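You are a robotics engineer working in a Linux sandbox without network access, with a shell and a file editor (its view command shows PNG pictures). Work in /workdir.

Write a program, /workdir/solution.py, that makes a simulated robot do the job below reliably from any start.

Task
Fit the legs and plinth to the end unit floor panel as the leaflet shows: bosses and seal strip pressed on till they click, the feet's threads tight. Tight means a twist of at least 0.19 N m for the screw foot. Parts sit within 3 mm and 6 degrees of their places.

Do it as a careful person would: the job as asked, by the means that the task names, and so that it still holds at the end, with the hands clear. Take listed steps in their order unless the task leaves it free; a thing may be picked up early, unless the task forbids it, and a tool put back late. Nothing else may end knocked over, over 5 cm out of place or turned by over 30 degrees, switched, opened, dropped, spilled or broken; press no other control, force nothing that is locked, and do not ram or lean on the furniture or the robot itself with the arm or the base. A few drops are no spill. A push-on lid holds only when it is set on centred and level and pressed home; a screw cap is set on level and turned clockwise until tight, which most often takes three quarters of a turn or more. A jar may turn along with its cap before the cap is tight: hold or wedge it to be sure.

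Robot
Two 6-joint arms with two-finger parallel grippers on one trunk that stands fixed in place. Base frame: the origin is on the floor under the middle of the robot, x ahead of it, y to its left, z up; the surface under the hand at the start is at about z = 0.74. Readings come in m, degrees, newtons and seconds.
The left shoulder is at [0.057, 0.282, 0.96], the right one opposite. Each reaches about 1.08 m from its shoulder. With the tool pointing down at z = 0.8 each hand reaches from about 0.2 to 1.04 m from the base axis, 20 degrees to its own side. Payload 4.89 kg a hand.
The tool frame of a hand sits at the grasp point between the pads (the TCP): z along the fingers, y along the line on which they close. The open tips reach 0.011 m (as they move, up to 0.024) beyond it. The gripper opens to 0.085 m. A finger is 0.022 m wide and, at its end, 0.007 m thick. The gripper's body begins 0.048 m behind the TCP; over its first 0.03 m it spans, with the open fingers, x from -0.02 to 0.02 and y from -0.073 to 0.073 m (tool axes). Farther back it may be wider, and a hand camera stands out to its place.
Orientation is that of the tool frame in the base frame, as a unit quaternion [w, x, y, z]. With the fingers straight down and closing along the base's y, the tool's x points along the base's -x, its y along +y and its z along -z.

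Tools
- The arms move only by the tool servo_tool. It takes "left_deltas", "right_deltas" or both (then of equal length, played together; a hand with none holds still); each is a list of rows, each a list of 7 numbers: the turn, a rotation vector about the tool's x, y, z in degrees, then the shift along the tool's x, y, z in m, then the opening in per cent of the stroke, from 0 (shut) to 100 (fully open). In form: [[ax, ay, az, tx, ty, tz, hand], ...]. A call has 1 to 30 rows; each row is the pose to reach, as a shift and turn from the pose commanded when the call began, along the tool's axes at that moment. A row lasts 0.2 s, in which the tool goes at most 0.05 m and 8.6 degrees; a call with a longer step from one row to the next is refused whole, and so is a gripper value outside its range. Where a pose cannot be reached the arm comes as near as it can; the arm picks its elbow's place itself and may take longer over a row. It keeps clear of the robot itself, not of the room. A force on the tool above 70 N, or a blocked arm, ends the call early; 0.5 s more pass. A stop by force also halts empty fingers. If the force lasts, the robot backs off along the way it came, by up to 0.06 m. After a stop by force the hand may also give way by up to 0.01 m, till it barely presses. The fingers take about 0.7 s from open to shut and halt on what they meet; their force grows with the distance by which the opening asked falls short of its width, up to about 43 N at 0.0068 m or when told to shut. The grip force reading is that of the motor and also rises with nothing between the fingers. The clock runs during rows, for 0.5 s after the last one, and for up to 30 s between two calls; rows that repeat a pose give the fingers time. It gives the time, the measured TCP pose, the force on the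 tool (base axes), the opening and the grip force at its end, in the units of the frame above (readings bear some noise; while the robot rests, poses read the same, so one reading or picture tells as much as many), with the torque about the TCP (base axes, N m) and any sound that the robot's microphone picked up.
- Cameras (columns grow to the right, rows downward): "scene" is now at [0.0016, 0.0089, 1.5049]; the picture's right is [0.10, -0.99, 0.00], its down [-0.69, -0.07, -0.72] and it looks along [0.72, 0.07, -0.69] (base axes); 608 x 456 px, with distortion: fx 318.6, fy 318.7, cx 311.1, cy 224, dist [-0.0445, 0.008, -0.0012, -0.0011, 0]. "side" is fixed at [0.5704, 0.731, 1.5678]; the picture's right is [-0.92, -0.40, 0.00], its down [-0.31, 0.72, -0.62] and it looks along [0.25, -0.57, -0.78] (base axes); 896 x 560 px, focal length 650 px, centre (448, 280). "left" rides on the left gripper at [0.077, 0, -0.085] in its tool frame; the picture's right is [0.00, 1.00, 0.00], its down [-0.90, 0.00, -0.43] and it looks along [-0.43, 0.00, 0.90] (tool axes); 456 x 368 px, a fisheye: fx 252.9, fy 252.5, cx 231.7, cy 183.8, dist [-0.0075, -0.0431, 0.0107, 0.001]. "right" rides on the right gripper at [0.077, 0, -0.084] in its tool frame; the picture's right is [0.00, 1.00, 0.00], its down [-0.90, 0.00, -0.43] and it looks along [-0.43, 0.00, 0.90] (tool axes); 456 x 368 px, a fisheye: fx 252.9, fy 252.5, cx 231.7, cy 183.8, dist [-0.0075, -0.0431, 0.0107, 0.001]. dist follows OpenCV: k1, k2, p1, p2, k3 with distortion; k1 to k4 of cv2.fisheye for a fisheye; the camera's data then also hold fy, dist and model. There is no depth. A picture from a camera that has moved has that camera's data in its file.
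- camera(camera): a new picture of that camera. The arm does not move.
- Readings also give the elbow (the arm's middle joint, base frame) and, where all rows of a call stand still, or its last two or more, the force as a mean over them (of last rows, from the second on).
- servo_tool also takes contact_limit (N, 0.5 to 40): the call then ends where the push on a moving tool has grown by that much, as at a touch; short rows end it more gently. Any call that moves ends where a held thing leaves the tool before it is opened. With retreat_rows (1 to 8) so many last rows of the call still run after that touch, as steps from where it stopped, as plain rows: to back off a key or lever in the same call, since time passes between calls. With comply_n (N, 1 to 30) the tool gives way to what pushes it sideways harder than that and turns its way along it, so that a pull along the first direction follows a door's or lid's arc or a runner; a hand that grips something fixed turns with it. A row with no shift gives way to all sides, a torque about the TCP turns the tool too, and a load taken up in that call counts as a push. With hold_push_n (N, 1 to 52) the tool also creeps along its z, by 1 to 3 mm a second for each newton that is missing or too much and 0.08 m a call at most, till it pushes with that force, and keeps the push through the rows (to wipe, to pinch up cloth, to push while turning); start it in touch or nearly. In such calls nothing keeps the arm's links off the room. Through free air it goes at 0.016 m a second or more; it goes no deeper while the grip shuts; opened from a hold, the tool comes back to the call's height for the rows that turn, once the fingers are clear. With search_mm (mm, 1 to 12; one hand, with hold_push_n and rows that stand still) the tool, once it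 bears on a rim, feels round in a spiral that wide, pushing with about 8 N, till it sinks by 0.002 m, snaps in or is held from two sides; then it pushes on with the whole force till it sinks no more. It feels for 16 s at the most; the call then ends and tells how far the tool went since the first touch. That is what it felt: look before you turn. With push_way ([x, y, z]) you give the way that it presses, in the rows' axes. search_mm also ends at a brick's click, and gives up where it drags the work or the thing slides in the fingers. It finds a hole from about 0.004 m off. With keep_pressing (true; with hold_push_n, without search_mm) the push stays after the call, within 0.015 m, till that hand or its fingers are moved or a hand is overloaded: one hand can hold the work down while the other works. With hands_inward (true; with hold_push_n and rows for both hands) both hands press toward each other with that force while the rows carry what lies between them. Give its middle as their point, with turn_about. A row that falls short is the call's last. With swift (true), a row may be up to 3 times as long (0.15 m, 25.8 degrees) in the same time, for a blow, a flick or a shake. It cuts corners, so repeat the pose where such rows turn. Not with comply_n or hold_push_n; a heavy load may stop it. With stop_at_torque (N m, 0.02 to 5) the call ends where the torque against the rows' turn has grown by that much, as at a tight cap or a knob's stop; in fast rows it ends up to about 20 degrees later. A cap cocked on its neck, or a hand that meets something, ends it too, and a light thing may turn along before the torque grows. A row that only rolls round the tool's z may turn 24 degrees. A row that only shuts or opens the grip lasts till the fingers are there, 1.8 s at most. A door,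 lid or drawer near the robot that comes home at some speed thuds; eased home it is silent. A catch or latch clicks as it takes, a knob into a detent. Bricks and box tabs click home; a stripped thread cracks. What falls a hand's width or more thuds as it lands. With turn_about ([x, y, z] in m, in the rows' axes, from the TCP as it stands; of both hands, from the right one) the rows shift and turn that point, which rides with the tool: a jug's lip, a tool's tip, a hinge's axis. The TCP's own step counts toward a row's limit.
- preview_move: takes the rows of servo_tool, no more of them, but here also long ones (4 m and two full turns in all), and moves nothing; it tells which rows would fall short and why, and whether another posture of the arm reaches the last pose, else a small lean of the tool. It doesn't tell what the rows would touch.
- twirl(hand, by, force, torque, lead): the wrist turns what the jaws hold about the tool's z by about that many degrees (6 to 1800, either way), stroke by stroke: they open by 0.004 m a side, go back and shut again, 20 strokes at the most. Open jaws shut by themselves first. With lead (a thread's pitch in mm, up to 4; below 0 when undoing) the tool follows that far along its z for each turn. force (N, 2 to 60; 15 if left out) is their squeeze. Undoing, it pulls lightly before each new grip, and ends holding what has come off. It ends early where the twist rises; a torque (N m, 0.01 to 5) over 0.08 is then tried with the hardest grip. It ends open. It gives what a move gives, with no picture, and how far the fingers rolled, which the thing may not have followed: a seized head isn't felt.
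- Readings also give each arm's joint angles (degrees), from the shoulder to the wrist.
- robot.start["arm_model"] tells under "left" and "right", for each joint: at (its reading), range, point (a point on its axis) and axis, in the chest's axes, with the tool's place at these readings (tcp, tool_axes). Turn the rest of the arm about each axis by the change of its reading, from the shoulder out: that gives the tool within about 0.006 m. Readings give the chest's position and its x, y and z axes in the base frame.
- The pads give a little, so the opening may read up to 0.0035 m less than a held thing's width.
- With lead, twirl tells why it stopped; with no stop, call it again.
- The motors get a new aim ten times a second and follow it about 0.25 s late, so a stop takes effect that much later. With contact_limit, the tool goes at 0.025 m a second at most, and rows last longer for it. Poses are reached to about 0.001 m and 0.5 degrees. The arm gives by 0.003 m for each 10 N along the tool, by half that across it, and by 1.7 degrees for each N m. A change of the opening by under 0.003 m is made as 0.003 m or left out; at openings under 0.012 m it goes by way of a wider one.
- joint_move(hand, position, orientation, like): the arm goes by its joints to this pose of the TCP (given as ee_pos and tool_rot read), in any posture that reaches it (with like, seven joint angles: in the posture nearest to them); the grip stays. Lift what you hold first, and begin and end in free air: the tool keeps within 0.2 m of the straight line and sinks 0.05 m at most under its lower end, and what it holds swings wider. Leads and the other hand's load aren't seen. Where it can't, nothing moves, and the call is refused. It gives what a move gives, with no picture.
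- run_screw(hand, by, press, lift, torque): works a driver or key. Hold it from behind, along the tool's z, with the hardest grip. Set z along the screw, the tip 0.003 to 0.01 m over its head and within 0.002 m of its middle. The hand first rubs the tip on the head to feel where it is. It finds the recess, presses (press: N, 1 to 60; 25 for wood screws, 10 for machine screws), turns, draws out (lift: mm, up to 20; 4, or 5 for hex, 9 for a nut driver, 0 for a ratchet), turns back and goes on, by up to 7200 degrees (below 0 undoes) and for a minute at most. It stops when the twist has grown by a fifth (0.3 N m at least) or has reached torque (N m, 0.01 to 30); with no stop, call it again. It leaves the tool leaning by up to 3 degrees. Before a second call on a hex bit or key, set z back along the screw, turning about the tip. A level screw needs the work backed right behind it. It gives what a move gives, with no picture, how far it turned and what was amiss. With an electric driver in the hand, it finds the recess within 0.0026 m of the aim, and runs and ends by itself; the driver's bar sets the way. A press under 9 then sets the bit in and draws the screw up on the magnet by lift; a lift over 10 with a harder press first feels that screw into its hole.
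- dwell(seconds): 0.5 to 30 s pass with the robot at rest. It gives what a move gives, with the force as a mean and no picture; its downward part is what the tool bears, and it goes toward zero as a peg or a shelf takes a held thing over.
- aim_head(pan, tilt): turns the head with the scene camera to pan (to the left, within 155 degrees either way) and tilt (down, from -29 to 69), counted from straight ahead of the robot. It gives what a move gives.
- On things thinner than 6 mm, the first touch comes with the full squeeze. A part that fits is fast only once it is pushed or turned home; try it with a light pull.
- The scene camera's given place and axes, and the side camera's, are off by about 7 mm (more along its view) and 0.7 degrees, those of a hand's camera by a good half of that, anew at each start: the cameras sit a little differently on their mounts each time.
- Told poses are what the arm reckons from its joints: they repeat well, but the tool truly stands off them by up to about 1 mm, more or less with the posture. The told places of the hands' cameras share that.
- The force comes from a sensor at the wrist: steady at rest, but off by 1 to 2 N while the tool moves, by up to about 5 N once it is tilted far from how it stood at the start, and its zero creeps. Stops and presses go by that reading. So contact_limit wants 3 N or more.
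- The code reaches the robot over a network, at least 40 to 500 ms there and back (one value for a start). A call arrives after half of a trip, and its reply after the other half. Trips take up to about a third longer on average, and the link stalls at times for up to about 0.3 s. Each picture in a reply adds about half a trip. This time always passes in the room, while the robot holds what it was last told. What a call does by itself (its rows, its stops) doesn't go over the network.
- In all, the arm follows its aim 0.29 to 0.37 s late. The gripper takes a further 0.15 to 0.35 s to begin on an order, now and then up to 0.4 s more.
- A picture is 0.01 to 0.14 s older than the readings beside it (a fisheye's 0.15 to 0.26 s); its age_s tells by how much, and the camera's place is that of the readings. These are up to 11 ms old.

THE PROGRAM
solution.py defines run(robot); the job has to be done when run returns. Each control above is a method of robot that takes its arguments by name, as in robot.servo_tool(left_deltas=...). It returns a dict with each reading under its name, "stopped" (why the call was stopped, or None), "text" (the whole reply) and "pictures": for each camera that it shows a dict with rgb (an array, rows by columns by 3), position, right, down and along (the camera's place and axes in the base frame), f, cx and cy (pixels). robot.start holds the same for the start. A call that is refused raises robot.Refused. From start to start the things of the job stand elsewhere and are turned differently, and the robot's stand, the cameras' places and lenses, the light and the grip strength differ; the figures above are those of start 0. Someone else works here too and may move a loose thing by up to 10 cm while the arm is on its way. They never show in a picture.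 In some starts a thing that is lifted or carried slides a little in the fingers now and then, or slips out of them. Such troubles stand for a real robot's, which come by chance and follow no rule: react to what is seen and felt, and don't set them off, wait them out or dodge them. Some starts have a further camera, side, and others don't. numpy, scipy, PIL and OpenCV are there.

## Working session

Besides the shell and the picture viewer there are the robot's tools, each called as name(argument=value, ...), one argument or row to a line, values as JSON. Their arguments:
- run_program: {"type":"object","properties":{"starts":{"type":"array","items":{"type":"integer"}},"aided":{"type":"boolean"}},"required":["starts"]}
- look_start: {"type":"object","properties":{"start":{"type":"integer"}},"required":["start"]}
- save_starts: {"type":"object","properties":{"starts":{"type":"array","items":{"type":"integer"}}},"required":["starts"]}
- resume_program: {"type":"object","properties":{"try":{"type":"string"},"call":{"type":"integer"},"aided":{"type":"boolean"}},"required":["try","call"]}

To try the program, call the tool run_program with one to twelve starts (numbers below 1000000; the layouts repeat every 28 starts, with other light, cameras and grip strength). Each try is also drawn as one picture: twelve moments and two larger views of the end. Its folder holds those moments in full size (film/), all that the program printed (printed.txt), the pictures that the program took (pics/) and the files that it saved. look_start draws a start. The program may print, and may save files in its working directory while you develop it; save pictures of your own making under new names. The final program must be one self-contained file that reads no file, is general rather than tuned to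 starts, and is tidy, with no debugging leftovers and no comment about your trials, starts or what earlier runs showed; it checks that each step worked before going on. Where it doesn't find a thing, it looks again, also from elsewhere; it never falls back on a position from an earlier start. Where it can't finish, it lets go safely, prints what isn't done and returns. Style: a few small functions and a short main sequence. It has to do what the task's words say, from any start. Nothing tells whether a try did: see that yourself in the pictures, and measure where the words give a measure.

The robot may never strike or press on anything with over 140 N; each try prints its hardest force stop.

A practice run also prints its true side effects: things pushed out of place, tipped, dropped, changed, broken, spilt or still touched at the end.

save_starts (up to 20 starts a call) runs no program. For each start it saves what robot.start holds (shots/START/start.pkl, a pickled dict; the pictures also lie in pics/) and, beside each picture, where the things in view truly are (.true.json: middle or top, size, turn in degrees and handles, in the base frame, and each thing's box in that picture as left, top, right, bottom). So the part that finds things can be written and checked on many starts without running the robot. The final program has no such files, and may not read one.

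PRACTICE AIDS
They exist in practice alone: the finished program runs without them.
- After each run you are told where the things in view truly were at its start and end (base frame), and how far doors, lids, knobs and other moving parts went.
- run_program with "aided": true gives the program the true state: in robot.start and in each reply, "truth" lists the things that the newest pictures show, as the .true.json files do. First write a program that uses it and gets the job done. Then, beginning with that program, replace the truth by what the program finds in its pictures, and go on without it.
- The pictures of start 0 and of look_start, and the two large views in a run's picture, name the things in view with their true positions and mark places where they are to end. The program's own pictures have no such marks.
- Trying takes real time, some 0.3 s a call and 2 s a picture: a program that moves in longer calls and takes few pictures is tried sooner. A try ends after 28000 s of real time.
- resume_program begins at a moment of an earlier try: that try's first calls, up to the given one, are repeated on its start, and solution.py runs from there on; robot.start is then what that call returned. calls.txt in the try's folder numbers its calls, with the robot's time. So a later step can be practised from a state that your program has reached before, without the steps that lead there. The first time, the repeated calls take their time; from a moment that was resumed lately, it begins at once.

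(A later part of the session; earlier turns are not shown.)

```bash
cd /workdir && cat src/d_view.py src/d_w_search.py
```

```text
# ---------------------------------------------------------------- pictures and fitting shapes to them

def table_tone(tone):
    """The table's colour in a picture: that of the greenest large surface."""
    lit = tone[tone[..., 2] > 3.8]
    greenness = 1.5 * lit[:, 0] + lit[:, 1]
    green = np.median(lit[greenness <= np.percentile(greenness, 6)], axis=0)
    for width in (0.09, 0.06, 0.04):
        off = np.hypot(lit[:, 0] - green[0], (lit[:, 1] - green[1]) / 1.5)
        green = np.median(lit[off <= max(width, off.min())], axis=0)
    return green


class View:
    """A picture, where it was taken, and what stood in its way."""

    def __init__(self, picture, mount, blockers=()):
        self.lens, self.mount, self.blockers = picture, mount, list(blockers)
        self.told = shift(*picture["position"])
        axes = np.column_stack([picture["right"], picture["down"], picture["along"]])
        self.told[:3, :3] = Rotation.from_matrix(axes).as_matrix()
        self.rgb = cv2.GaussianBlur(np.asarray(picture["rgb"], np.float32), (0, 0), 0.7)
        log = np.log(self.rgb + 4)
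        tone = np.dstack([log[..., 0] - log[..., 1], log[..., 2] - log[..., 1], log[..., 1]])
        self.tone = tone - table_tone(tone)
        self.open_pixels = None

    @property
    def pose(self):
        return self.told @ self.mount

    def pixels(self, local):
        """Columns and rows of points given in the camera's own frame."""
        lens, k = self.lens, self.lens.get("dist", np.zeros(5))
        x, y, z = local.T
        if lens.get("model") == "fisheye":
            r = np.hypot(x, y) + 1e-12
            t = np.minimum(np.arctan2(r, z), 1.3)
            scale = t * (1 + t * t * (k[0] + t * t * (k[1] + t * t * (k[2] + t * t * k[3])))) / r
            u, v = x * scale, y * scale
        else:
            x, y = np.clip([x, y] / np.maximum(z, 1e-3), -1.6, 1.6)
            r2 = x * x + y * y
            scale = 1 + r2 * (k[0] + r2 * (k[1] + r2 * k[4]))
            u = x * scale + 2 * k[2] * x * y + k[3] * (r2 + 2 * x * x)
            v = y * scale + 2 * k[3] * x * y + k[2] * (r2 + 2 * y * y)
        return np.c_[lens["f"] * u + lens["cx"], lens.get("fy", lens["f"]) * v + lens["cy"]]

    def project(self, points):
        return self.pixels(apply(inv(self.pose), points))

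    def inside(self, uv, border=4):
        rows, columns = self.rgb.shape[:2]
        ok = ((uv > border) & (uv < np.array([columns, rows]) - 1 - border)).all(1)
        if self.lens.get("model") == "fisheye":
            ok &= np.hypot(uv[:, 0] - self.lens["cx"], uv[:, 1] - self.lens["cy"]) < 0.95 * self.lens["f"]
        return ok

    def pixel_index(self, points):
        """Each point's index in the flattened picture; -1 if it is outside or behind the hand."""
        rows, columns = self.rgb.shape[:2]
        if self.open_pixels is None:
            blocked = np.zeros((rows, columns), np.uint8)
            for solid in self.blockers:
                corners = apply(inv(self.pose), lattice([solid], 0.01))
                cv2.fillConvexPoly(blocked, cv2.convexHull(self.pixels(corners).round().astype(np.int32)), 1)
            self.open_pixels = cv2.dilate(blocked, np.ones((7, 7), np.uint8)).ravel() == 0
        uv = self.project(points)
        index = np.where(self.inside(uv), uv[:, 1].round() * columns + uv[:, 0].round(), -1).astype(np.int32)
        return np.where(self.open_pixels[index], index, -1)

    def sample(self, image, uv):
        uv = uv.astype(np.float32)
        return cv2.remap(image, uv[..., 0], uv[..., 1], cv2.INTER_CUBIC, borderMode=cv2.BORDER_REPLICATE)

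    def contour(self, shape, pose, others=()):
        """The visible edge points of a shape (in its own frame), their pixels and their normals in the picture."""
        eye = self.pose[:3, 3]
        local_eye = apply(inv(pose), eye)
        points, along = outline(shape.drawn, local_eye, shape.step)
        keep = ~hidden(shape.solids, local_eye, points, -0.0002)
        world = apply(pose, points[keep])
        uv = self.project(world)
        tangent = unit(self.project(world + 1e-4 * along[keep] @ pose[:3, :3].T) - uv)
        ok = self.inside(uv) & ~hidden(self.blockers + list(others), eye, world, 0.0005)
        return points[keep][ok], uv[ok], tangent[ok] @ np.array([[0, 1], [-1, 0]])

    def edges(self, uv, normals, reach):
        """How far along each normal the best edge lies (pixels), and how clear it is (0 to 1)."""
        s = np.arange(-reach - 1, reach + 1.01, 0.5)
        across = uv[:, None] + s[None, :, None] * normals[:, None]
        side = normals[:, None, ::-1] * np.array([1, -1])
        line = sum(self.sample(self.rgb, across + k * side) for k in (-1, 0, 1)) / 3
        slope = np.linalg.norm(line[:, 2:] - line[:, :-2], axis=2)
        left, mid, right = slope[:, :-2], slope[:, 1:-1], slope[:, 2:]
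        s, rows = s[2:-2], np.arange(len(uv))
        clear = mid / (mid + 2 + 0.06 * line[:, 2:-2].mean(2)) * ((mid >= left) & (mid > right))
        best = np.argmax(clear * np.exp(-0.5 * (s / reach) ** 2), axis=1)
        a, b, c = left[rows, best], mid[rows, best], right[rows, best]
        return s[best] + np.clip(0.25 * (a - c) / (a - 2 * b + c - 1e-6), -0.25, 0.25), clear[rows, best]


def adjust(shape, views, model, spread, reaches, others=()):
    """Least squares on edges. model(x, view) gives the shape's pose as that view's camera would have to be shown it;
    spread is how far each x may be from zero. Returns x and the share of the outline that lies on clear edges."""
    spread = np.asarray(spread, float)
    x, support = np.zeros(len(spread)), 0.0
    for reach in reaches:
        rows, errors, weights = [], [], []
        for view in views:
            points, uv, normals = view.contour(shape, model(x, view), others)
            if len(points) < 6:
                continue
            error, clear = view.edges(uv, normals, reach)
            moved = [view.project(apply(model(x + d, view), points)) - uv for d in np.diag(spread * 1e-3)]
            rows.append(np.column_stack([(m * normals).sum(1) * 1e3 for m in moved]))
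            errors.append(error)
            weights.append(clear)
        if not rows:
            return x, 0.0
        J, error, clear = np.vstack(rows), np.concatenate(errors), np.concatenate(weights)
        step = np.zeros(len(x))
        for width in (reach, 0.5 * reach, 0.3 * reach, 0.3 * reach):
            w = clear ** 2 / (1 + ((error - J @ step) / width) ** 2) ** 2
            step = np.linalg.solve(J.T @ (w[:, None] * J) + np.eye(len(x)), J.T @ (w * error) - x / spread)
        x = x + step * spread
        support = np.mean(np.minimum(clear / 0.5, 1) * np.exp(-0.5 * ((error - J @ step) / 0.8) ** 2))
    return x, support


def fit(shape, pose, views, spread, frame=None, reaches=(6, 4, 3, 2, 2), others=()):
    """Refines a pose; spread bounds its shifts and turns along the axes of frame (the base's, at the pose's origin)."""
    frame = shift(*pose[:3, 3]) if frame is None else frame
    rest = inv(frame) @ pose
    x, support = adjust(shape, views, lambda x, view: frame @ nudge(x) @ rest, spread, reaches, others)
    return frame @ nudge(x) @ rest, support


def calibrate(views, panel):
    """Finds how one hand's camera really sits on its mount, from its views of the panel."""
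    mount = views[0].mount

    def model(x, view):
        return view.pose @ inv(view.told @ mount @ nudge(x[:6])) @ panel @ nudge(x[6:])

    spread = [0.003] * 3 + [0.4] * 3 + [0.005, 0.005, 0.0003, 0.02, 0.02, 2]
    x, support = adjust(PANEL, views, model, spread, (10, 8, 6, 4, 3, 2, 2))
    return mount @ nudge(x[:6]), panel @ nudge(x[6:]), support


# ---------------------------------------------------------------- finding parts

VOXEL = 0.005
SEEN, STILL_THERE, SURE = 0.45, 0.52, 0.63  # scores of a fit


def likeness(tone, colour):
    """How well colours (from View.tone) match a colour, 0 to 1."""
    red, blue, darkest, brightest = colour
    width = {ORANGE: 0.17, BLUE: 0.2}.get(colour, 0.055) + 0.03 * np.clip(-tone[..., 2], 0, 3)
    off = np.hypot(tone[..., 0] - red, tone[..., 1] - blue) / width
    beyond = np.maximum(np.maximum(darkest - tone[..., 2], tone[..., 2] - brightest), 0) / 0.15
    return np.exp(-0.5 * (np.maximum(off - 1, 0) ** 2 + beyond ** 2))


class Volume:
    """The space over a patch of the table, with the colour that each view sees through each voxel."""

    def __init__(self, views, low, high):
        self.origin = np.array([*low, TABLE + VOXEL / 2])
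        axes = [np.arange(a, b, VOXEL) for a, b in zip(self.origin, [*high, TABLE + 0.155])]
        grid = np.stack(np.meshgrid(*axes, indexing="ij"), -1)
        self.size, self.points, self.views = grid.shape[:3], grid.reshape(-1, 3), views
        self.index = [view.pixel_index(self.points) for view in views]
        self.seen = sum((i >= 0).astype(np.float32) for i in self.index)
        self.vacant = np.ones(len(self.points), bool)
        self.carved = np.prod([1 - 0.4 * through for through in self.through(GREEN)], axis=0)

    def through(self, colour):
        """For each view, how well what it sees through each voxel matches the colour."""
        return [np.append(likeness(view.tone, colour).ravel(), 0)[i].astype(np.float32) for view, i in zip(self.views, self.index)]

    def remove(self, part, margin=0.004):
        corners = apply(part.pose, part.shape.points)
        near = ((self.points > corners.min(0) - margin) & (self.points < corners.max(0) + margin)).all(1)
        self.vacant[near] &= distance(part.solids, self.points[near]) > margin

    def filled(self, colour):
        """For each voxel, how well the views agree that it has the colour."""
        share = sum(self.through(colour)) / np.maximum(self.seen, 1.5)
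        return (self.vacant * self.carved * share ** 3).reshape(self.size)

    def clutter(self):
        """The points, outside the known parts, through which no view sees the table or a low rack."""
        taken, high = self.vacant & (self.seen >= 3), self.points[:, 2] > TABLE + THICKNESS
        for colour, where in ((GREEN, True), (WOOD, high), (PANEL.colour, high)):
            taken &= ~(where & (np.max(self.through(colour), axis=0) > 0.7))
        return cKDTree(self.points[taken & (self.points[:, 2] < TABLE + 0.08)])


def resting_poses(shape, usual):
    """The poses in which a part can lie over the origin, on the table or on something as thick as the panel."""
    poses = []
    for axis, angle in shape.rests[:shape.usual if usual else None]:
        lying = turn(axis, angle) @ shift(*-shape.middle)
        lying = shift(z=TABLE - apply(lying, shape.points)[:, 2].min()) @ lying
        period = shape.period if angle % 180 == 0 else 360
        floors = [0] if usual or shape in (PANEL, BOARD) else [0, THICKNESS]
        if shape is BOSS and angle == 0 and usual:
            floors = [THICKNESS - 0.011]
        if shape is BOARD:
            floors = [0.006]
        turns = np.arange(0, period or 1, 5 if np.ptp(shape.points) > 0.2 else 15)
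        poses += [shift(z=floor) @ turn(Z, way) @ lying for floor in floors for way in turns]
    return poses


def guesses(shape, volume, usual, count, taken):
    """The likeliest poses by colour alone: the part's inside has its colour, and the space around it has not."""
    filled = volume.filled(shape.colour)
    pad = int(np.ptp(shape.points, axis=0).max() / VOXEL) + 4
    padded = np.pad(filled, ((pad, pad), (pad, pad), (0, 0)), "edge")
    poses, scores = resting_poses(shape, usual), []
    for pose in poses:
        means = []
        for points in (shape.inside, shape.around):
            cells = np.round((apply(pose, points) - volume.origin[2] * Z) / VOXEL).astype(int)
            cells = cells[(cells[:, 2] >= 0) & (cells[:, 2] < filled.shape[2])] + [pad, pad, 0]
            means.append(sum(padded[i:i + filled.shape[0], j:j + filled.shape[1], k] for i, j, k in cells) / len(cells))
        scores.append(means[0] - 0.8 * means[1])
    scores = np.array(scores)
    best = scores.max(0)
    peaks = np.argwhere(((best == ndimage.maximum_filter(best, 5)) & (best > 0.05))[2:-2, 2:-2]) + 2

    def free(peak):
        pose = shift(*(volume.origin[:2] + VOXEL * peak)) @ poses[scores[:, peak[0], peak[1]].argmax()]
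        return np.mean(distance(taken, apply(pose, shape.inside)) < 0) < 0.1

    found = []
    for i, j in itertools.islice(filter(free, sorted(peaks, key=lambda peak: -best[tuple(peak)])), count):
        nearby = scores[:, max(i - 2, 0):i + 3, max(j - 2, 0):j + 3]
        chosen = []
        for k in np.argsort(-nearby.max((1, 2))):
            alike = [c for c in chosen if abs(tilt(poses[c]) - tilt(poses[k])) < 1]
            if len(alike) < 2 and all(differ(shape, poses[k], poses[c]) for c in alike):
                chosen.append(k)
                offset = np.add(np.unravel_index(nearby[k].argmax(), nearby[k].shape), [max(i - 2, 0), max(j - 2, 0)])
                found.append(shift(*(volume.origin[:2] + VOXEL * offset)) @ poses[k])
    return found


def differ(shape, a, b):
    axes = [2] if shape.period == 0 else [0, 2]
    return abs(a[2, 3] - b[2, 3]) > 0.01 or min(a[:3, i] @ b[:3, i] for i in axes) < 0.93


def colour_support(shape, pose, views, others=()):
    """The share of the part's picture that has the part's colour."""
    points, shares = apply(pose, shape.inside), []
    for view in views:
        index = view.pixel_index(points[~hidden(others, view.pose[:3, 3], points)])
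        shares.append(likeness(view.tone.reshape(-1, 3)[index[index >= 0]], shape.colour))
    shares = np.concatenate(shares)
    return shares.mean() if len(shares) > 5 else 0.0


def silhouette(shape, pose, eye, others):
    """Points on a part's silhouette as seen from the eye, and the way out of it at each."""
    solids = placed(pose, shape.solids)
    points, along = outline(solids, eye, 2 * shape.step)
    out = unit(np.cross(points - eye, along))
    a, b = (hidden(solids, eye, 2 * (points + side * out) - eye) for side in (0.0005, -0.0005))
    keep = (a != b) & ~hidden(others, eye, points)
    return points[keep], out[keep] * np.where(a[keep], -1, 1)[:, None]


def align(shape, pose, views, others=()):
    """Slides and turns a resting part till its silhouette bounds its colour best."""
    maps = [np.append(cv2.blur(likeness(view.tone, shape.colour), (3, 3)).ravel(), np.nan) for view in views]
    size = np.ptp(shape.points)
    for step in (0.01, 0.006, 0.003, 0.0015)[0 if size > 0.2 else 2:]:
        middle = shift(*apply(pose, shape.middle))
        tries = np.array([middle @ shift(x * step, y * step) @ turn(Z, np.degrees(2 * a * step / size)) @ inv(middle)
                          for x, y, a in itertools.product((0, -2, -1, 1, 2), repeat=3)])
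        score = np.zeros(len(tries))
        for view, image in zip(views, maps):
            points, out = silhouette(shape, pose, view.pose[:3, 3], others)
            pairs = np.vstack([points - 0.7 * step * out, points + 0.7 * step * out])
            moved = pairs @ tries[:, :3, :3].transpose(0, 2, 1) + tries[:, None, :3, 3]
            seen = image[view.pixel_index(moved.reshape(-1, 3))].reshape(len(tries), 2, len(points))
            score += np.nansum(seen[:, 0] - seen[:, 1], axis=1)
        pose = tries[score.argmax()] @ pose
    return pose


def settle(shape, pose, views, others=(), enough=1.0):
    """Fits a resting part to the views; returns its pose and a score from 0 to 1.
    The score is lowered where less than enough of the part has its colour."""
    spread = [0.004, 0.004, 0.0003, 0.05, 0.05, 8]
    pose, support = fit(shape, pose, views, spread, shift(*apply(pose, shape.middle)), others=others)
    return pose, support * min(1, colour_support(shape, pose, views, others) / enough)


def resettle(shape, pose, views, others=()):
    """The best of several fits around a pose where the part is expected; shade on it then matters little."""
    starts = [(0, 0)] + [0.006 * turn(Z, way)[:2, 0] for way in range(0, 360, 60)]
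    fits = [settle(shape, shift(*start) @ pose, views, others, 0.25) for start in starts]
    return max(fits, key=lambda entry: entry[1] - 5 * np.linalg.norm((entry[0] - pose)[:3, 3]))


def best_views(views, pose, shape, count):
    points = apply(pose, shape.points[::5])
    worth = [np.mean(v.pixel_index(points) >= 0) / np.linalg.norm(v.pose[:3, 3] - points.mean(0)) for v in views]
    return [views[i] for i in np.argsort(worth)[::-1][:count] if worth[i] > 0]


def overlap(a, b):
    return any(distance(p.solids, apply(q.pose, q.shape.points)).min() < -0.004 for p, q in ((a, b), (b, a)))


def facing(shape, pose, views):
    """Of a pose and its half turn, the one whose marks are where the pictures show edges."""
    marks = Shape(shape.name, shape.solids, shape.colour, step=0.002)
    marks.drawn = shape.marks

    def evidence(T):
        contours = [(view, *view.contour(marks, T)[1:]) for view in views]
        return sum((view.edges(uv, normals, 2)[1] - 0.25).sum() for view, uv, normals in contours if len(uv))

    return max((pose, pose @ turn(Z, 180)), key=evidence)


def scrutinise(part, usual, views, others):
    """The best fit of all the ways in which a part can rest where it is."""
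    poses = [part.pose] + [shift(*part.middle[:2]) @ pose for pose in resting_poses(part.shape, usual)]
    return max((settle(part.shape, align(part.shape, pose, views, others), views, others) for pose in poses), key=lambda e: e[1])


def discover(volume, wanted, known, usual, least, furniture):
    """The wanted parts ({shape: count}) that the volume's views show, besides the known ones."""
    pool, found, others = [], [], solids_of(known)
    for part in known:
        volume.remove(part)
    for shape, count in wanted.items():
        for guess in guesses(shape, volume, usual, count + 8, others + furniture) if count else ():
            views = best_views(volume.views, guess, shape, 4)
            if views and colour_support(shape, guess, views, others) > 0.3:
                pose, score = settle(shape, align(shape, guess, views, others), views, others)
                pool.append((score, Part(shape, pose), views))
    for score, part, views in sorted(pool, key=lambda entry: -entry[0]):
        lacking = wanted[part.shape] > sum(p.shape is part.shape for p in found)
        if score > 0.7 * least and lacking and not any(overlap(part, p) for p in known + found):
            if part.shape in (PANEL, BOARD):
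                part.pose = align(part.shape, facing(part.shape, part.pose, views), views, others)
            elif score < SURE:
                part.pose, score = scrutinise(part, usual, views, others)
            if score > least:
                part.pose, score = resettle(part.shape, part.pose, views, others)
                part.score = score
                found.append(part)
    return found
```

```bash
cd /workdir && cat src/d_x_held.py src/d_y_fallen.py src/e_room.py src/f_arm.py
```

```text
# ---------------------------------------------------------------- how a part sits in the fingers

SLIDES = np.stack(np.meshgrid(np.arange(-14, 15, 2), 0, np.arange(-8, 25, 2)), -1)[0] / 1000


def contrast(view, uv, normals, reach):
    """How strongly the picture changes across edge points, 0 to 1."""
    a, b = (view.sample(view.rgb, uv + side * normals) for side in (reach, -reach))
    step = np.linalg.norm(a - b, axis=-1)
    return step / (step + 6 + 0.1 * (a + b).mean(-1))


def agreement(shape, pose, view, others=()):
    """How well a picture bears out a pose: by edges along the outline, and by the colour within and beyond it."""
    eye = view.pose[:3, 3]
    _, uv, normals = view.contour(shape, pose, others)
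    points, out = silhouette(shape, pose, eye, view.blockers + list(others))
    if min(len(uv), len(points)) < 6:
        return 0.0
    error, clear = view.edges(uv, normals, 2)
    edges = np.minimum(clear / 0.5, 1) * np.exp(-0.5 * (error / 0.8) ** 2) + contrast(view, uv[None], normals, 1.5)[0]
    within, beyond = (view.project(points + side * out * np.linalg.norm(points[0] - eye)) for side in (-0.009, 0.009))
    bounds = np.subtract(*likeness(view.sample(view.tone, np.array([within, beyond])), shape.colour)) * view.inside(within)
    crowds = cKDTree(uv).query_ball_point(uv, 7, return_length=True)
    return 0.5 * np.average(edges, weights=1 / crowds) + 0.25 * bounds.mean()


def slid_poses(shape, view, tool, offset):
    """The likeliest poses of a part that has slid and tipped between the pads."""
    tips = np.arange(-28, 29, 4) if np.ptp(shape.points) < 0.1 else np.arange(-20, 21, 2)
    moves, scores = SLIDES.reshape(-1, 1, 3) @ tool[:3, :3].T, np.zeros((len(tips), *SLIDES.shape[:2]))
    for tip, table in zip(tips, scores):
        pose = tool @ turn(Y, tip) @ offset
        points, _, normals = view.contour(shape, pose)
        if len(points) >= 6:
            uv = view.project((apply(pose, points) + moves).reshape(-1, 3)).reshape(len(moves), -1, 2)
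            table.flat = contrast(view, uv, normals, 3).mean(1)
    peaks = sorted(np.argwhere(scores == ndimage.maximum_filter(scores, 3)), key=lambda peak: -scores[tuple(peak)])
    return [tool @ shift(*SLIDES[j, k]) @ turn(Y, tips[i]) @ offset for i, j, k in peaks[:14]]


def held_offset(shape, view, tool, taken):
    """A part's pose in the tool's frame, given that in which it was taken, and whether it has clearly slid since."""
    def rating(pose):
        slide = as_vector(inv(tool) @ pose @ inv(taken))
        doubt = 0.03 + 2.5 * np.linalg.norm(slide[:3]) + 0.001 * abs(slide[4])
        return agreement(shape, pose, view) - doubt * (2 if shape in PLINTH else 1)

    def best_of(starts):
        return max((fit(shape, T, [view], [0.002, 0.0005, 0.002, 1, 3, 1], tool, (4, 3, 2, 2))[0] for T in starts), key=rating)

    slid = inv(tool) @ best_of(slid_poses(shape, view, tool, taken))
    around = itertools.product((0, -0.003, 0.003), (0, -0.003, 0.003), (0, -4, 4))
    slid = best_of(tool @ shift(x, 0, z) @ turn(Y, tip) @ slid for x, z, tip in around)
    spread = [0.004, 0.0005, 0.0001, 1, 0.03 if shape is STRIP else 5, 1]
    still, _ = fit(shape, tool @ taken, [view], spread, tool, (8, 6, 4, 3, 2, 2))
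    has_slid = rating(slid) > agreement(shape, still, view)
    return inv(tool) @ (slid if has_slid else still), has_slid


# ---------------------------------------------------------------- parts that may have fallen

def channel_shows(pose, views, others):
    """How much darker the middle of the strip's open side is than its lips; None if no view sees that side."""
    lines = [apply(pose, np.linspace([x, -0.14, 0], [x, 0.14, 0], 30)) for x in (-0.0095, 0, 0.0095)]
    steps = []
    for view in views:
        eye = view.pose[:3, 3]
        seen = (view.pixel_index(lines[1]) >= 0) & ~hidden(others, eye, lines[1]) & (unit(lines[1] - eye) @ pose[:3, 2] > 0.5)
        left, middle, right = view.sample(view.tone, np.array([view.project(line) for line in lines]))[..., 2]
        steps += list((np.maximum(left, right) - middle)[seen])
    return np.median(steps) if len(steps) > 10 else None


def fallen_fit(shape, start, views, others, tip):
    """(rating, pose) of a fit in which the part is free to rise, to turn, and to tip by about so many degrees."""
    pose, _ = fit(shape, start, views, [0.004, 0.004, 0.003, tip, tip, 8], shift(*apply(start, shape.middle)), others=others)
    sunk = max(0, TABLE - 0.003 - apply(pose, shape.points)[:, 2].min())
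    return np.mean([agreement(shape, pose, view, others) for view in views]) - 20 * sunk, pose


def how_it_lies(shape, pose, views, others):
    """(rating, pose): the best of all the ways in which a part can lie about where the pose has its middle."""
    middle = apply(pose, shape.middle)
    starts = [pose] + [shift(*middle - apply(T, shape.middle)) @ T for T in resting_poses(shape, False) if T[2, 3] < 10
                       and (shape is not STRIP or abs(T[:3, 1] @ pose[:3, 1]) > 0.995)]
    starts = list({tuple(T[:3, :3].round(2).flat): T for T in starts}.values())
    starts.sort(key=lambda T: -fallen_fit(shape, T, views[:2], others, 0.05)[0])
    level = max((fallen_fit(shape, align(shape, T, views, others), views, others, 0.05) for T in starts[:8]), key=lambda e: e[0])
    leaning = fallen_fit(shape, level[1], views, others, 8)
    rating, pose = leaning if leaning[0] > level[0] + 0.02 else level
    for floor in (0, THICKNESS - 0.011, THICKNESS):
        rise = TABLE + floor - apply(pose, shape.points)[:, 2].min()
        if abs(rise) < 0.003:
            pose = shift(z=rise) @ pose
    return rating, pose


def rediscover(volume, shape, known, furniture):
    """(rating, part): the likeliest place of a part that may lie anyhow."""
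    others, places = solids_of(known), {}
    for guess in guesses(shape, volume, False, 6, others + furniture):
        views = best_views(volume.views, guess, shape, 4)
        if views and colour_support(shape, guess, views, others) > 0.25:
            rating, pose = fallen_fit(shape, align(shape, guess, views, others), views, others, 0.05)
            place = next((p for p in places if np.linalg.norm(p - apply(pose, shape.middle)) < 0.02), tuple(apply(pose, shape.middle)))
            places[place] = max(places.get(place, (0,)), (rating, pose, views), key=lambda entry: entry[0])
    ranked = sorted((entry for entry in places.values() if entry[0] > 0), key=lambda entry: -entry[0])
    found = [how_it_lies(shape, pose, views, others) for _, pose, views in ranked[:3]]
    return sorted(((rating, Part(shape, pose)) for rating, pose in found), key=lambda entry: -entry[0])
# ---------------------------------------------------------------- the room

SMALL_THINGS = box(0.6, 1.5, -1, 1, 0.6, TABLE + 0.06)


class Room:
    """Solids to keep clear of, and clutter: points that may be taken up by other things.
    Height over the table counts fivefold, as it is known well."""

    def __init__(self, solids, clutter):
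        self.solids, self.clutter = solids, clutter
        self.centres = np.array([s.pose[:3, 3] for s in solids])
        self.extents = np.array([np.abs(s.pose[:3, :3]) @ s.half for s in solids])

    def near(self, points, reach):
        lo, hi = points.min(0) - reach, points.max(0) + reach
        return list(itertools.compress(self.solids, ((self.centres + self.extents > lo) & (self.centres - self.extents < hi)).all(1)))

    def gap(self, points):
        return min(0.04, 5 * (points[:, 2].min() - TABLE), distance(self.near(points, 0.04), points).min())

    def link_gap(self, centres, radii):
        """The gap round an arm's links, which also stay over the small things that may stand anywhere on the table."""
        return (distance(self.near(centres, 0.11) + [SMALL_THINGS], centres) - radii).min()

    def crowding(self, points):
        """A cost for the points that lie in clutter."""
        return np.sqrt(np.isfinite(self.clutter.query(points, distance_upper_bound=VOXEL)[0]).sum())


# ---------------------------------------------------------------- the arms

UPPER_ARM, FOREARM, INSET, WRIST, TOOL = 0.425, 0.392, 0.134, 0.1, 0.242
LINK_RADII = np.repeat([0.07, 0.052], [12, 14])
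LONGEST = UPPER_ARM + FOREARM - 0.006
CRUISE = TABLE + 0.17
BACK_OFF = 0.055
HAND_POINTS = {}


class Trouble(Exception):
    """A step did not work."""


def hand_points(opening):
    key = round(opening / 0.002)
    if key not in HAND_POINTS:
        solids = hand_solids(key * 0.002) + CAMERA_SOLIDS
        points = lattice(solids, 0.011)
        HAND_POINTS[key] = points[distance(solids, points) > -0.002]
    return HAND_POINTS[key]


def eased(count):
    """Shares of the way that start and end gently."""
    t = np.arange(1, count + 1) / count
    return 0.5 * t + 0.5 * t * t * (3 - 2 * t)


class Arm:
    """One arm with its hand and camera. A posture is: the heading of the arm's plane, the reach and height of the
    wrist in that plane, and the wrist's pitch, swing and roll."""

    def __init__(self, robot, name, readings):
        self.robot, self.name, self.readings = robot, name, readings
        self.side = 1 if name == "left" else -1
        self.shoulder = np.array(readings["chest position"]) + robot.start["arm_model"][name]["point"][0]
        self.mount = np.eye(4)
        self.asked, self.clicked = STROKE, False
        self.release = None  # while the fingers are round something: the opening that frees them

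    @property
    def pose(self):
        T = shift(*self.readings[self.name + "_ee_pos"])
        T[:3, :3] = Rotation.from_quat(np.roll(self.readings[self.name + "_tool_rot"], -1)).as_matrix()
        return T

    @property
    def opening(self):
        return min(self.readings[self.name + "_gripper_width"], STROKE)

    @property
    def force(self):
        return np.array(self.readings[self.name + "_contact_force"])

    def twist(self, point):
        """The torque on the tool about the upright axis through a point."""
        return self.readings[self.name + "_torque"][2] + np.cross(self.pose[:3, 3] - point, self.force)[2]

    def posture(self, T):
        z = T[:3, 2]
        w = T[:3, 3] - TOOL * z - self.shoulder
        way = np.arctan2(w[1], w[0]) + self.side * np.arcsin(min(1, INSET / np.hypot(w[0], w[1])))
        ahead, across = np.array([np.cos(way), np.sin(way), 0]), np.array([-np.sin(way), np.cos(way), 0])
        a = unit(np.cross(z, across))
        p = w - WRIST * a
        pitch, roll = np.arctan2(a[2], a @ ahead), np.arctan2(-np.cross(z, a) @ T[:3, 0], -a @ T[:3, 0])
        return np.array([np.degrees(way), p @ ahead, p[2], *np.degrees([pitch, np.arcsin(z @ across), roll])])

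    def pose_at(self, q):
        wrist = shift(*self.shoulder) @ turn(Z, q[0]) @ shift(q[1], -self.side * INSET, q[2]) @ turn(Y, -q[3])
        return wrist @ shift(WRIST) @ turn(X, q[4]) @ DOWN @ turn(Z, q[5]) @ shift(z=TOOL)

    def slack(self, T):
        """How far the pose lies within the arm's reach, in m; below zero it is out of reach."""
        q = self.posture(T)
        return min(LONGEST - np.hypot(q[1], q[2]), q[1] - 0.2, (173 - abs(q[5])) / 500, (65 - abs(q[4])) / 500)

    def link_points(self, T):
        """Points on the axes of the forearm and of the wrist's housings."""
        q = self.posture(T)
        plane = shift(*self.shoulder) @ turn(Z, q[0])
        span = min(np.hypot(q[1], q[2]), LONGEST)
        rise = np.arctan2(q[2], q[1]) + np.arccos((UPPER_ARM ** 2 + span ** 2 - FOREARM ** 2) / (2 * UPPER_ARM * span))
        elbow, end, cap, p = apply(plane, [[UPPER_ARM * np.cos(rise), 0, UPPER_ARM * np.sin(rise)], [q[1], 0, q[2]],
                                           [q[1], self.side * 0.02, q[2]], [q[1], -self.side * INSET, q[2]]])
        w = T[:3, 3] - TOOL * T[:3, 2]
        links = [(elbow, end, 12), (cap, p, 6), (p - 0.3 * (w - p), w, 5), (w - 0.03 * T[:3, 2], w + 0.05 * T[:3, 2], 3)]
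        return np.vstack([np.linspace(*link) for link in links])

    def solids(self, T, opening):
        links = [rod(r, z - r, z + r, x, y) for r, (x, y, z) in zip(LINK_RADII, self.link_points(T))]
        return links + placed(T, hand_solids(opening) + CAMERA_SOLIDS)

    def clearance(self, T, opening, room, load=None):
        """The least gap between the room and the arm, its hand and the points of its load (tool frame)."""
        points = hand_points(opening) if load is None else np.vstack([hand_points(opening), load])
        return min(room.gap(apply(T, points)), room.link_gap(self.link_points(T), LINK_RADII))

    def call(self, control, **arguments):
        try:
            reply = getattr(self.robot, control)(**arguments)
        except self.robot.Refused as refusal:
            raise Trouble("the robot refused: %s" % refusal)
        self.readings.update(reply)
        heard = " ".join(line for line in reply["text"].splitlines() if line.startswith("heard"))
        self.clicked |= "snap" in heard or "click" in heard
        return reply

    def play(self, poses, opening=None, **options):
        """Runs through poses, a row each, with the fingers at an opening (m)."""
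        self.asked = self.asked if opening is None else float(np.clip(opening, 0, STROKE))
        while True:
            first = as_vector(inv(self.pose) @ poses[0])
            if np.linalg.norm(first[:3]) > 0.049 or np.linalg.norm(first[3:]) > 8.5:
                poses = self.straight(poses[0], 0.04) + poses[1:]
            rows = []
            for T in poses[:30]:
                v = as_vector(inv(self.pose) @ T)
                if np.linalg.norm(v[3:]) > 170:
                    break
                rows.append([*map(float, v[3:]), *map(float, v[:3]), 100 * self.asked / STROKE])
            reply = self.call("servo_tool", **{self.name + "_deltas": rows}, **options)
            poses = poses[len(rows):]
            if not poses or reply["stopped"]:
                return reply

    def straight(self, goal, step=0.02):
        start = self.pose
        v = as_vector(inv(start) @ goal)
        count = int(1.3 * max(np.linalg.norm(v[:3]) / step, np.linalg.norm(v[3:]) / 6)) + 1
        return [start @ nudge(v * t) for t in eased(count)]

    def line(self, goal, opening=None, step=0.02, **options):
        return self.play(self.straight(goal, step), opening, **options)

    def fingers(self, opening):
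        return self.play([self.pose], opening)

    def press(self, force, poses, **options):
        """Runs through poses while pushing straight down."""
        return self.play(poses, hold_push_n=force, push_way=list(map(float, -self.pose[2, :3])), **options)

    def close_in(self, goal, opening):
        """The last of the way to a grip."""
        self.release = opening
        self.line(goal @ shift(z=-0.8 * BACK_OFF), opening)
        leant = "leant" in self.line(goal, contact_limit=8)["text"]
        if leant or np.linalg.norm(self.pose[:3, 3] - goal[:3, 3]) > 0.005:
            raise Trouble("the %s arm met something on its way in" % self.name)

    def withdraw(self):
        if self.release is not None:
            self.fingers(self.release)
            self.line(self.pose @ shift(z=-BACK_OFF))
            self.release = None

    def sweep(self, postures):
        """Poses along a chain of postures, spaced as rows."""
        chain = np.vstack([np.linspace(a, b, 12, endpoint=False) for a, b in zip(postures, postures[1:])] + [postures[-1]])
        poses = [self.pose_at(q) for q in chain]
        steps = np.array([as_vector(inv(a) @ b) for a, b in zip(poses, poses[1:])])
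        time = np.r_[0, np.cumsum(np.maximum(np.linalg.norm(steps[:, :3], axis=1) / 0.047,
                                             np.linalg.norm(steps[:, 3:], axis=1) / 8.1) + 1e-6)]
        marks = time[-1] * eased(int(1.27 * time[-1]) + 1)
        return [self.pose_at([np.interp(t, time, column) for column in chain.T]) for t in marks]

    def route(self, goal, opening, room, load=None):
        """Rows that lead to the goal clear of the room: directly, or by way of drawn-back and raised postures."""
        ends = self.pose, goal
        gaps = [self.clearance(T, opening, room, load) for T in ends]

        def away_from(T, out, height, back):
            q = self.posture(T @ shift(z=-out))
            height = max(q[2], min(q[2] + height, 0.45))
            reach = min(q[1] - back, np.sqrt(max(LONGEST, np.hypot(*q[1:3])) ** 2 - height ** 2))
            return [self.posture(T), q, np.r_[q[0], reach, height, q[3:]]]

        def clear(T, care):
            away = [T[:3, 3] - end[:3, 3] for end in ends]
            wanted = min([0.02] + [0.7 * gap - 0.001 + 0.15 * np.linalg.norm(d) for gap, d in zip(gaps, away)])
            high = T[2, 3] > CRUISE or any(d[2] > np.hypot(d[0], d[1]) - 0.035 for d in away)
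            return high and self.clearance(T, opening, room, load) > wanted - (1 - care) * abs(wanted)

        heights = 0, 0.05, 0.1, 0.17, 0.25
        lifts = sorted(itertools.product(heights, heights, (0, 0.06, 0.15)), key=lambda c: c[0] + c[1] + 4 * c[2])
        for care, outs, (first, last, back) in itertools.product((1, 0.5), ((0, 0), (0.035, 0), (0, 0.035)), lifts):
            poses = self.sweep(away_from(ends[0], outs[0], first, back) + away_from(goal, outs[1], last, back)[::-1])
            halfway = (a @ nudge(as_vector(inv(a) @ b) / 2) for a, b in zip([self.pose] + poses, poses))
            if all(clear(T, care) for T in itertools.chain(poses, halfway)):
                return poses
        raise Trouble("no clear way for the %s arm" % self.name)

    def travel(self, goal, room, opening=None, load=None):
        if opening is not None and opening < self.opening - 0.005:
            self.fingers(opening)
        for _ in range(2):
            stopped = self.play(self.route(goal, opening or self.opening, room, load), opening)["stopped"]
            if load is not None or "left the tool" not in (stopped or ""):
                break
        if np.linalg.norm(self.pose[:3, 3] - goal[:3, 3]) > 0.01:
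            raise Trouble("the %s arm was stopped: %s" % (self.name, stopped))

    def look(self):
        self.call("dwell", seconds=0.5)
        picture = self.robot.camera(camera=self.name)["pictures"][self.name]
        return View(picture, self.mount, placed(self.pose, hand_solids(self.opening)))


def aimed(eye, target, way=None):
    """The tool pose that puts the hand's camera at the eye, with the target in the free part of its picture."""
    along = unit(np.asarray(target, float) - eye)
    way = heading(along) if way is None else way
    right = unit(np.cross(turn(Z, way)[:3, 0] + 0.5 * Z, along))
    camera = shift(*eye)
    camera[:3, :3] = np.column_stack([right, np.cross(along, right), along])
    return camera @ turn(X, -8) @ inv(CAMERA)
```

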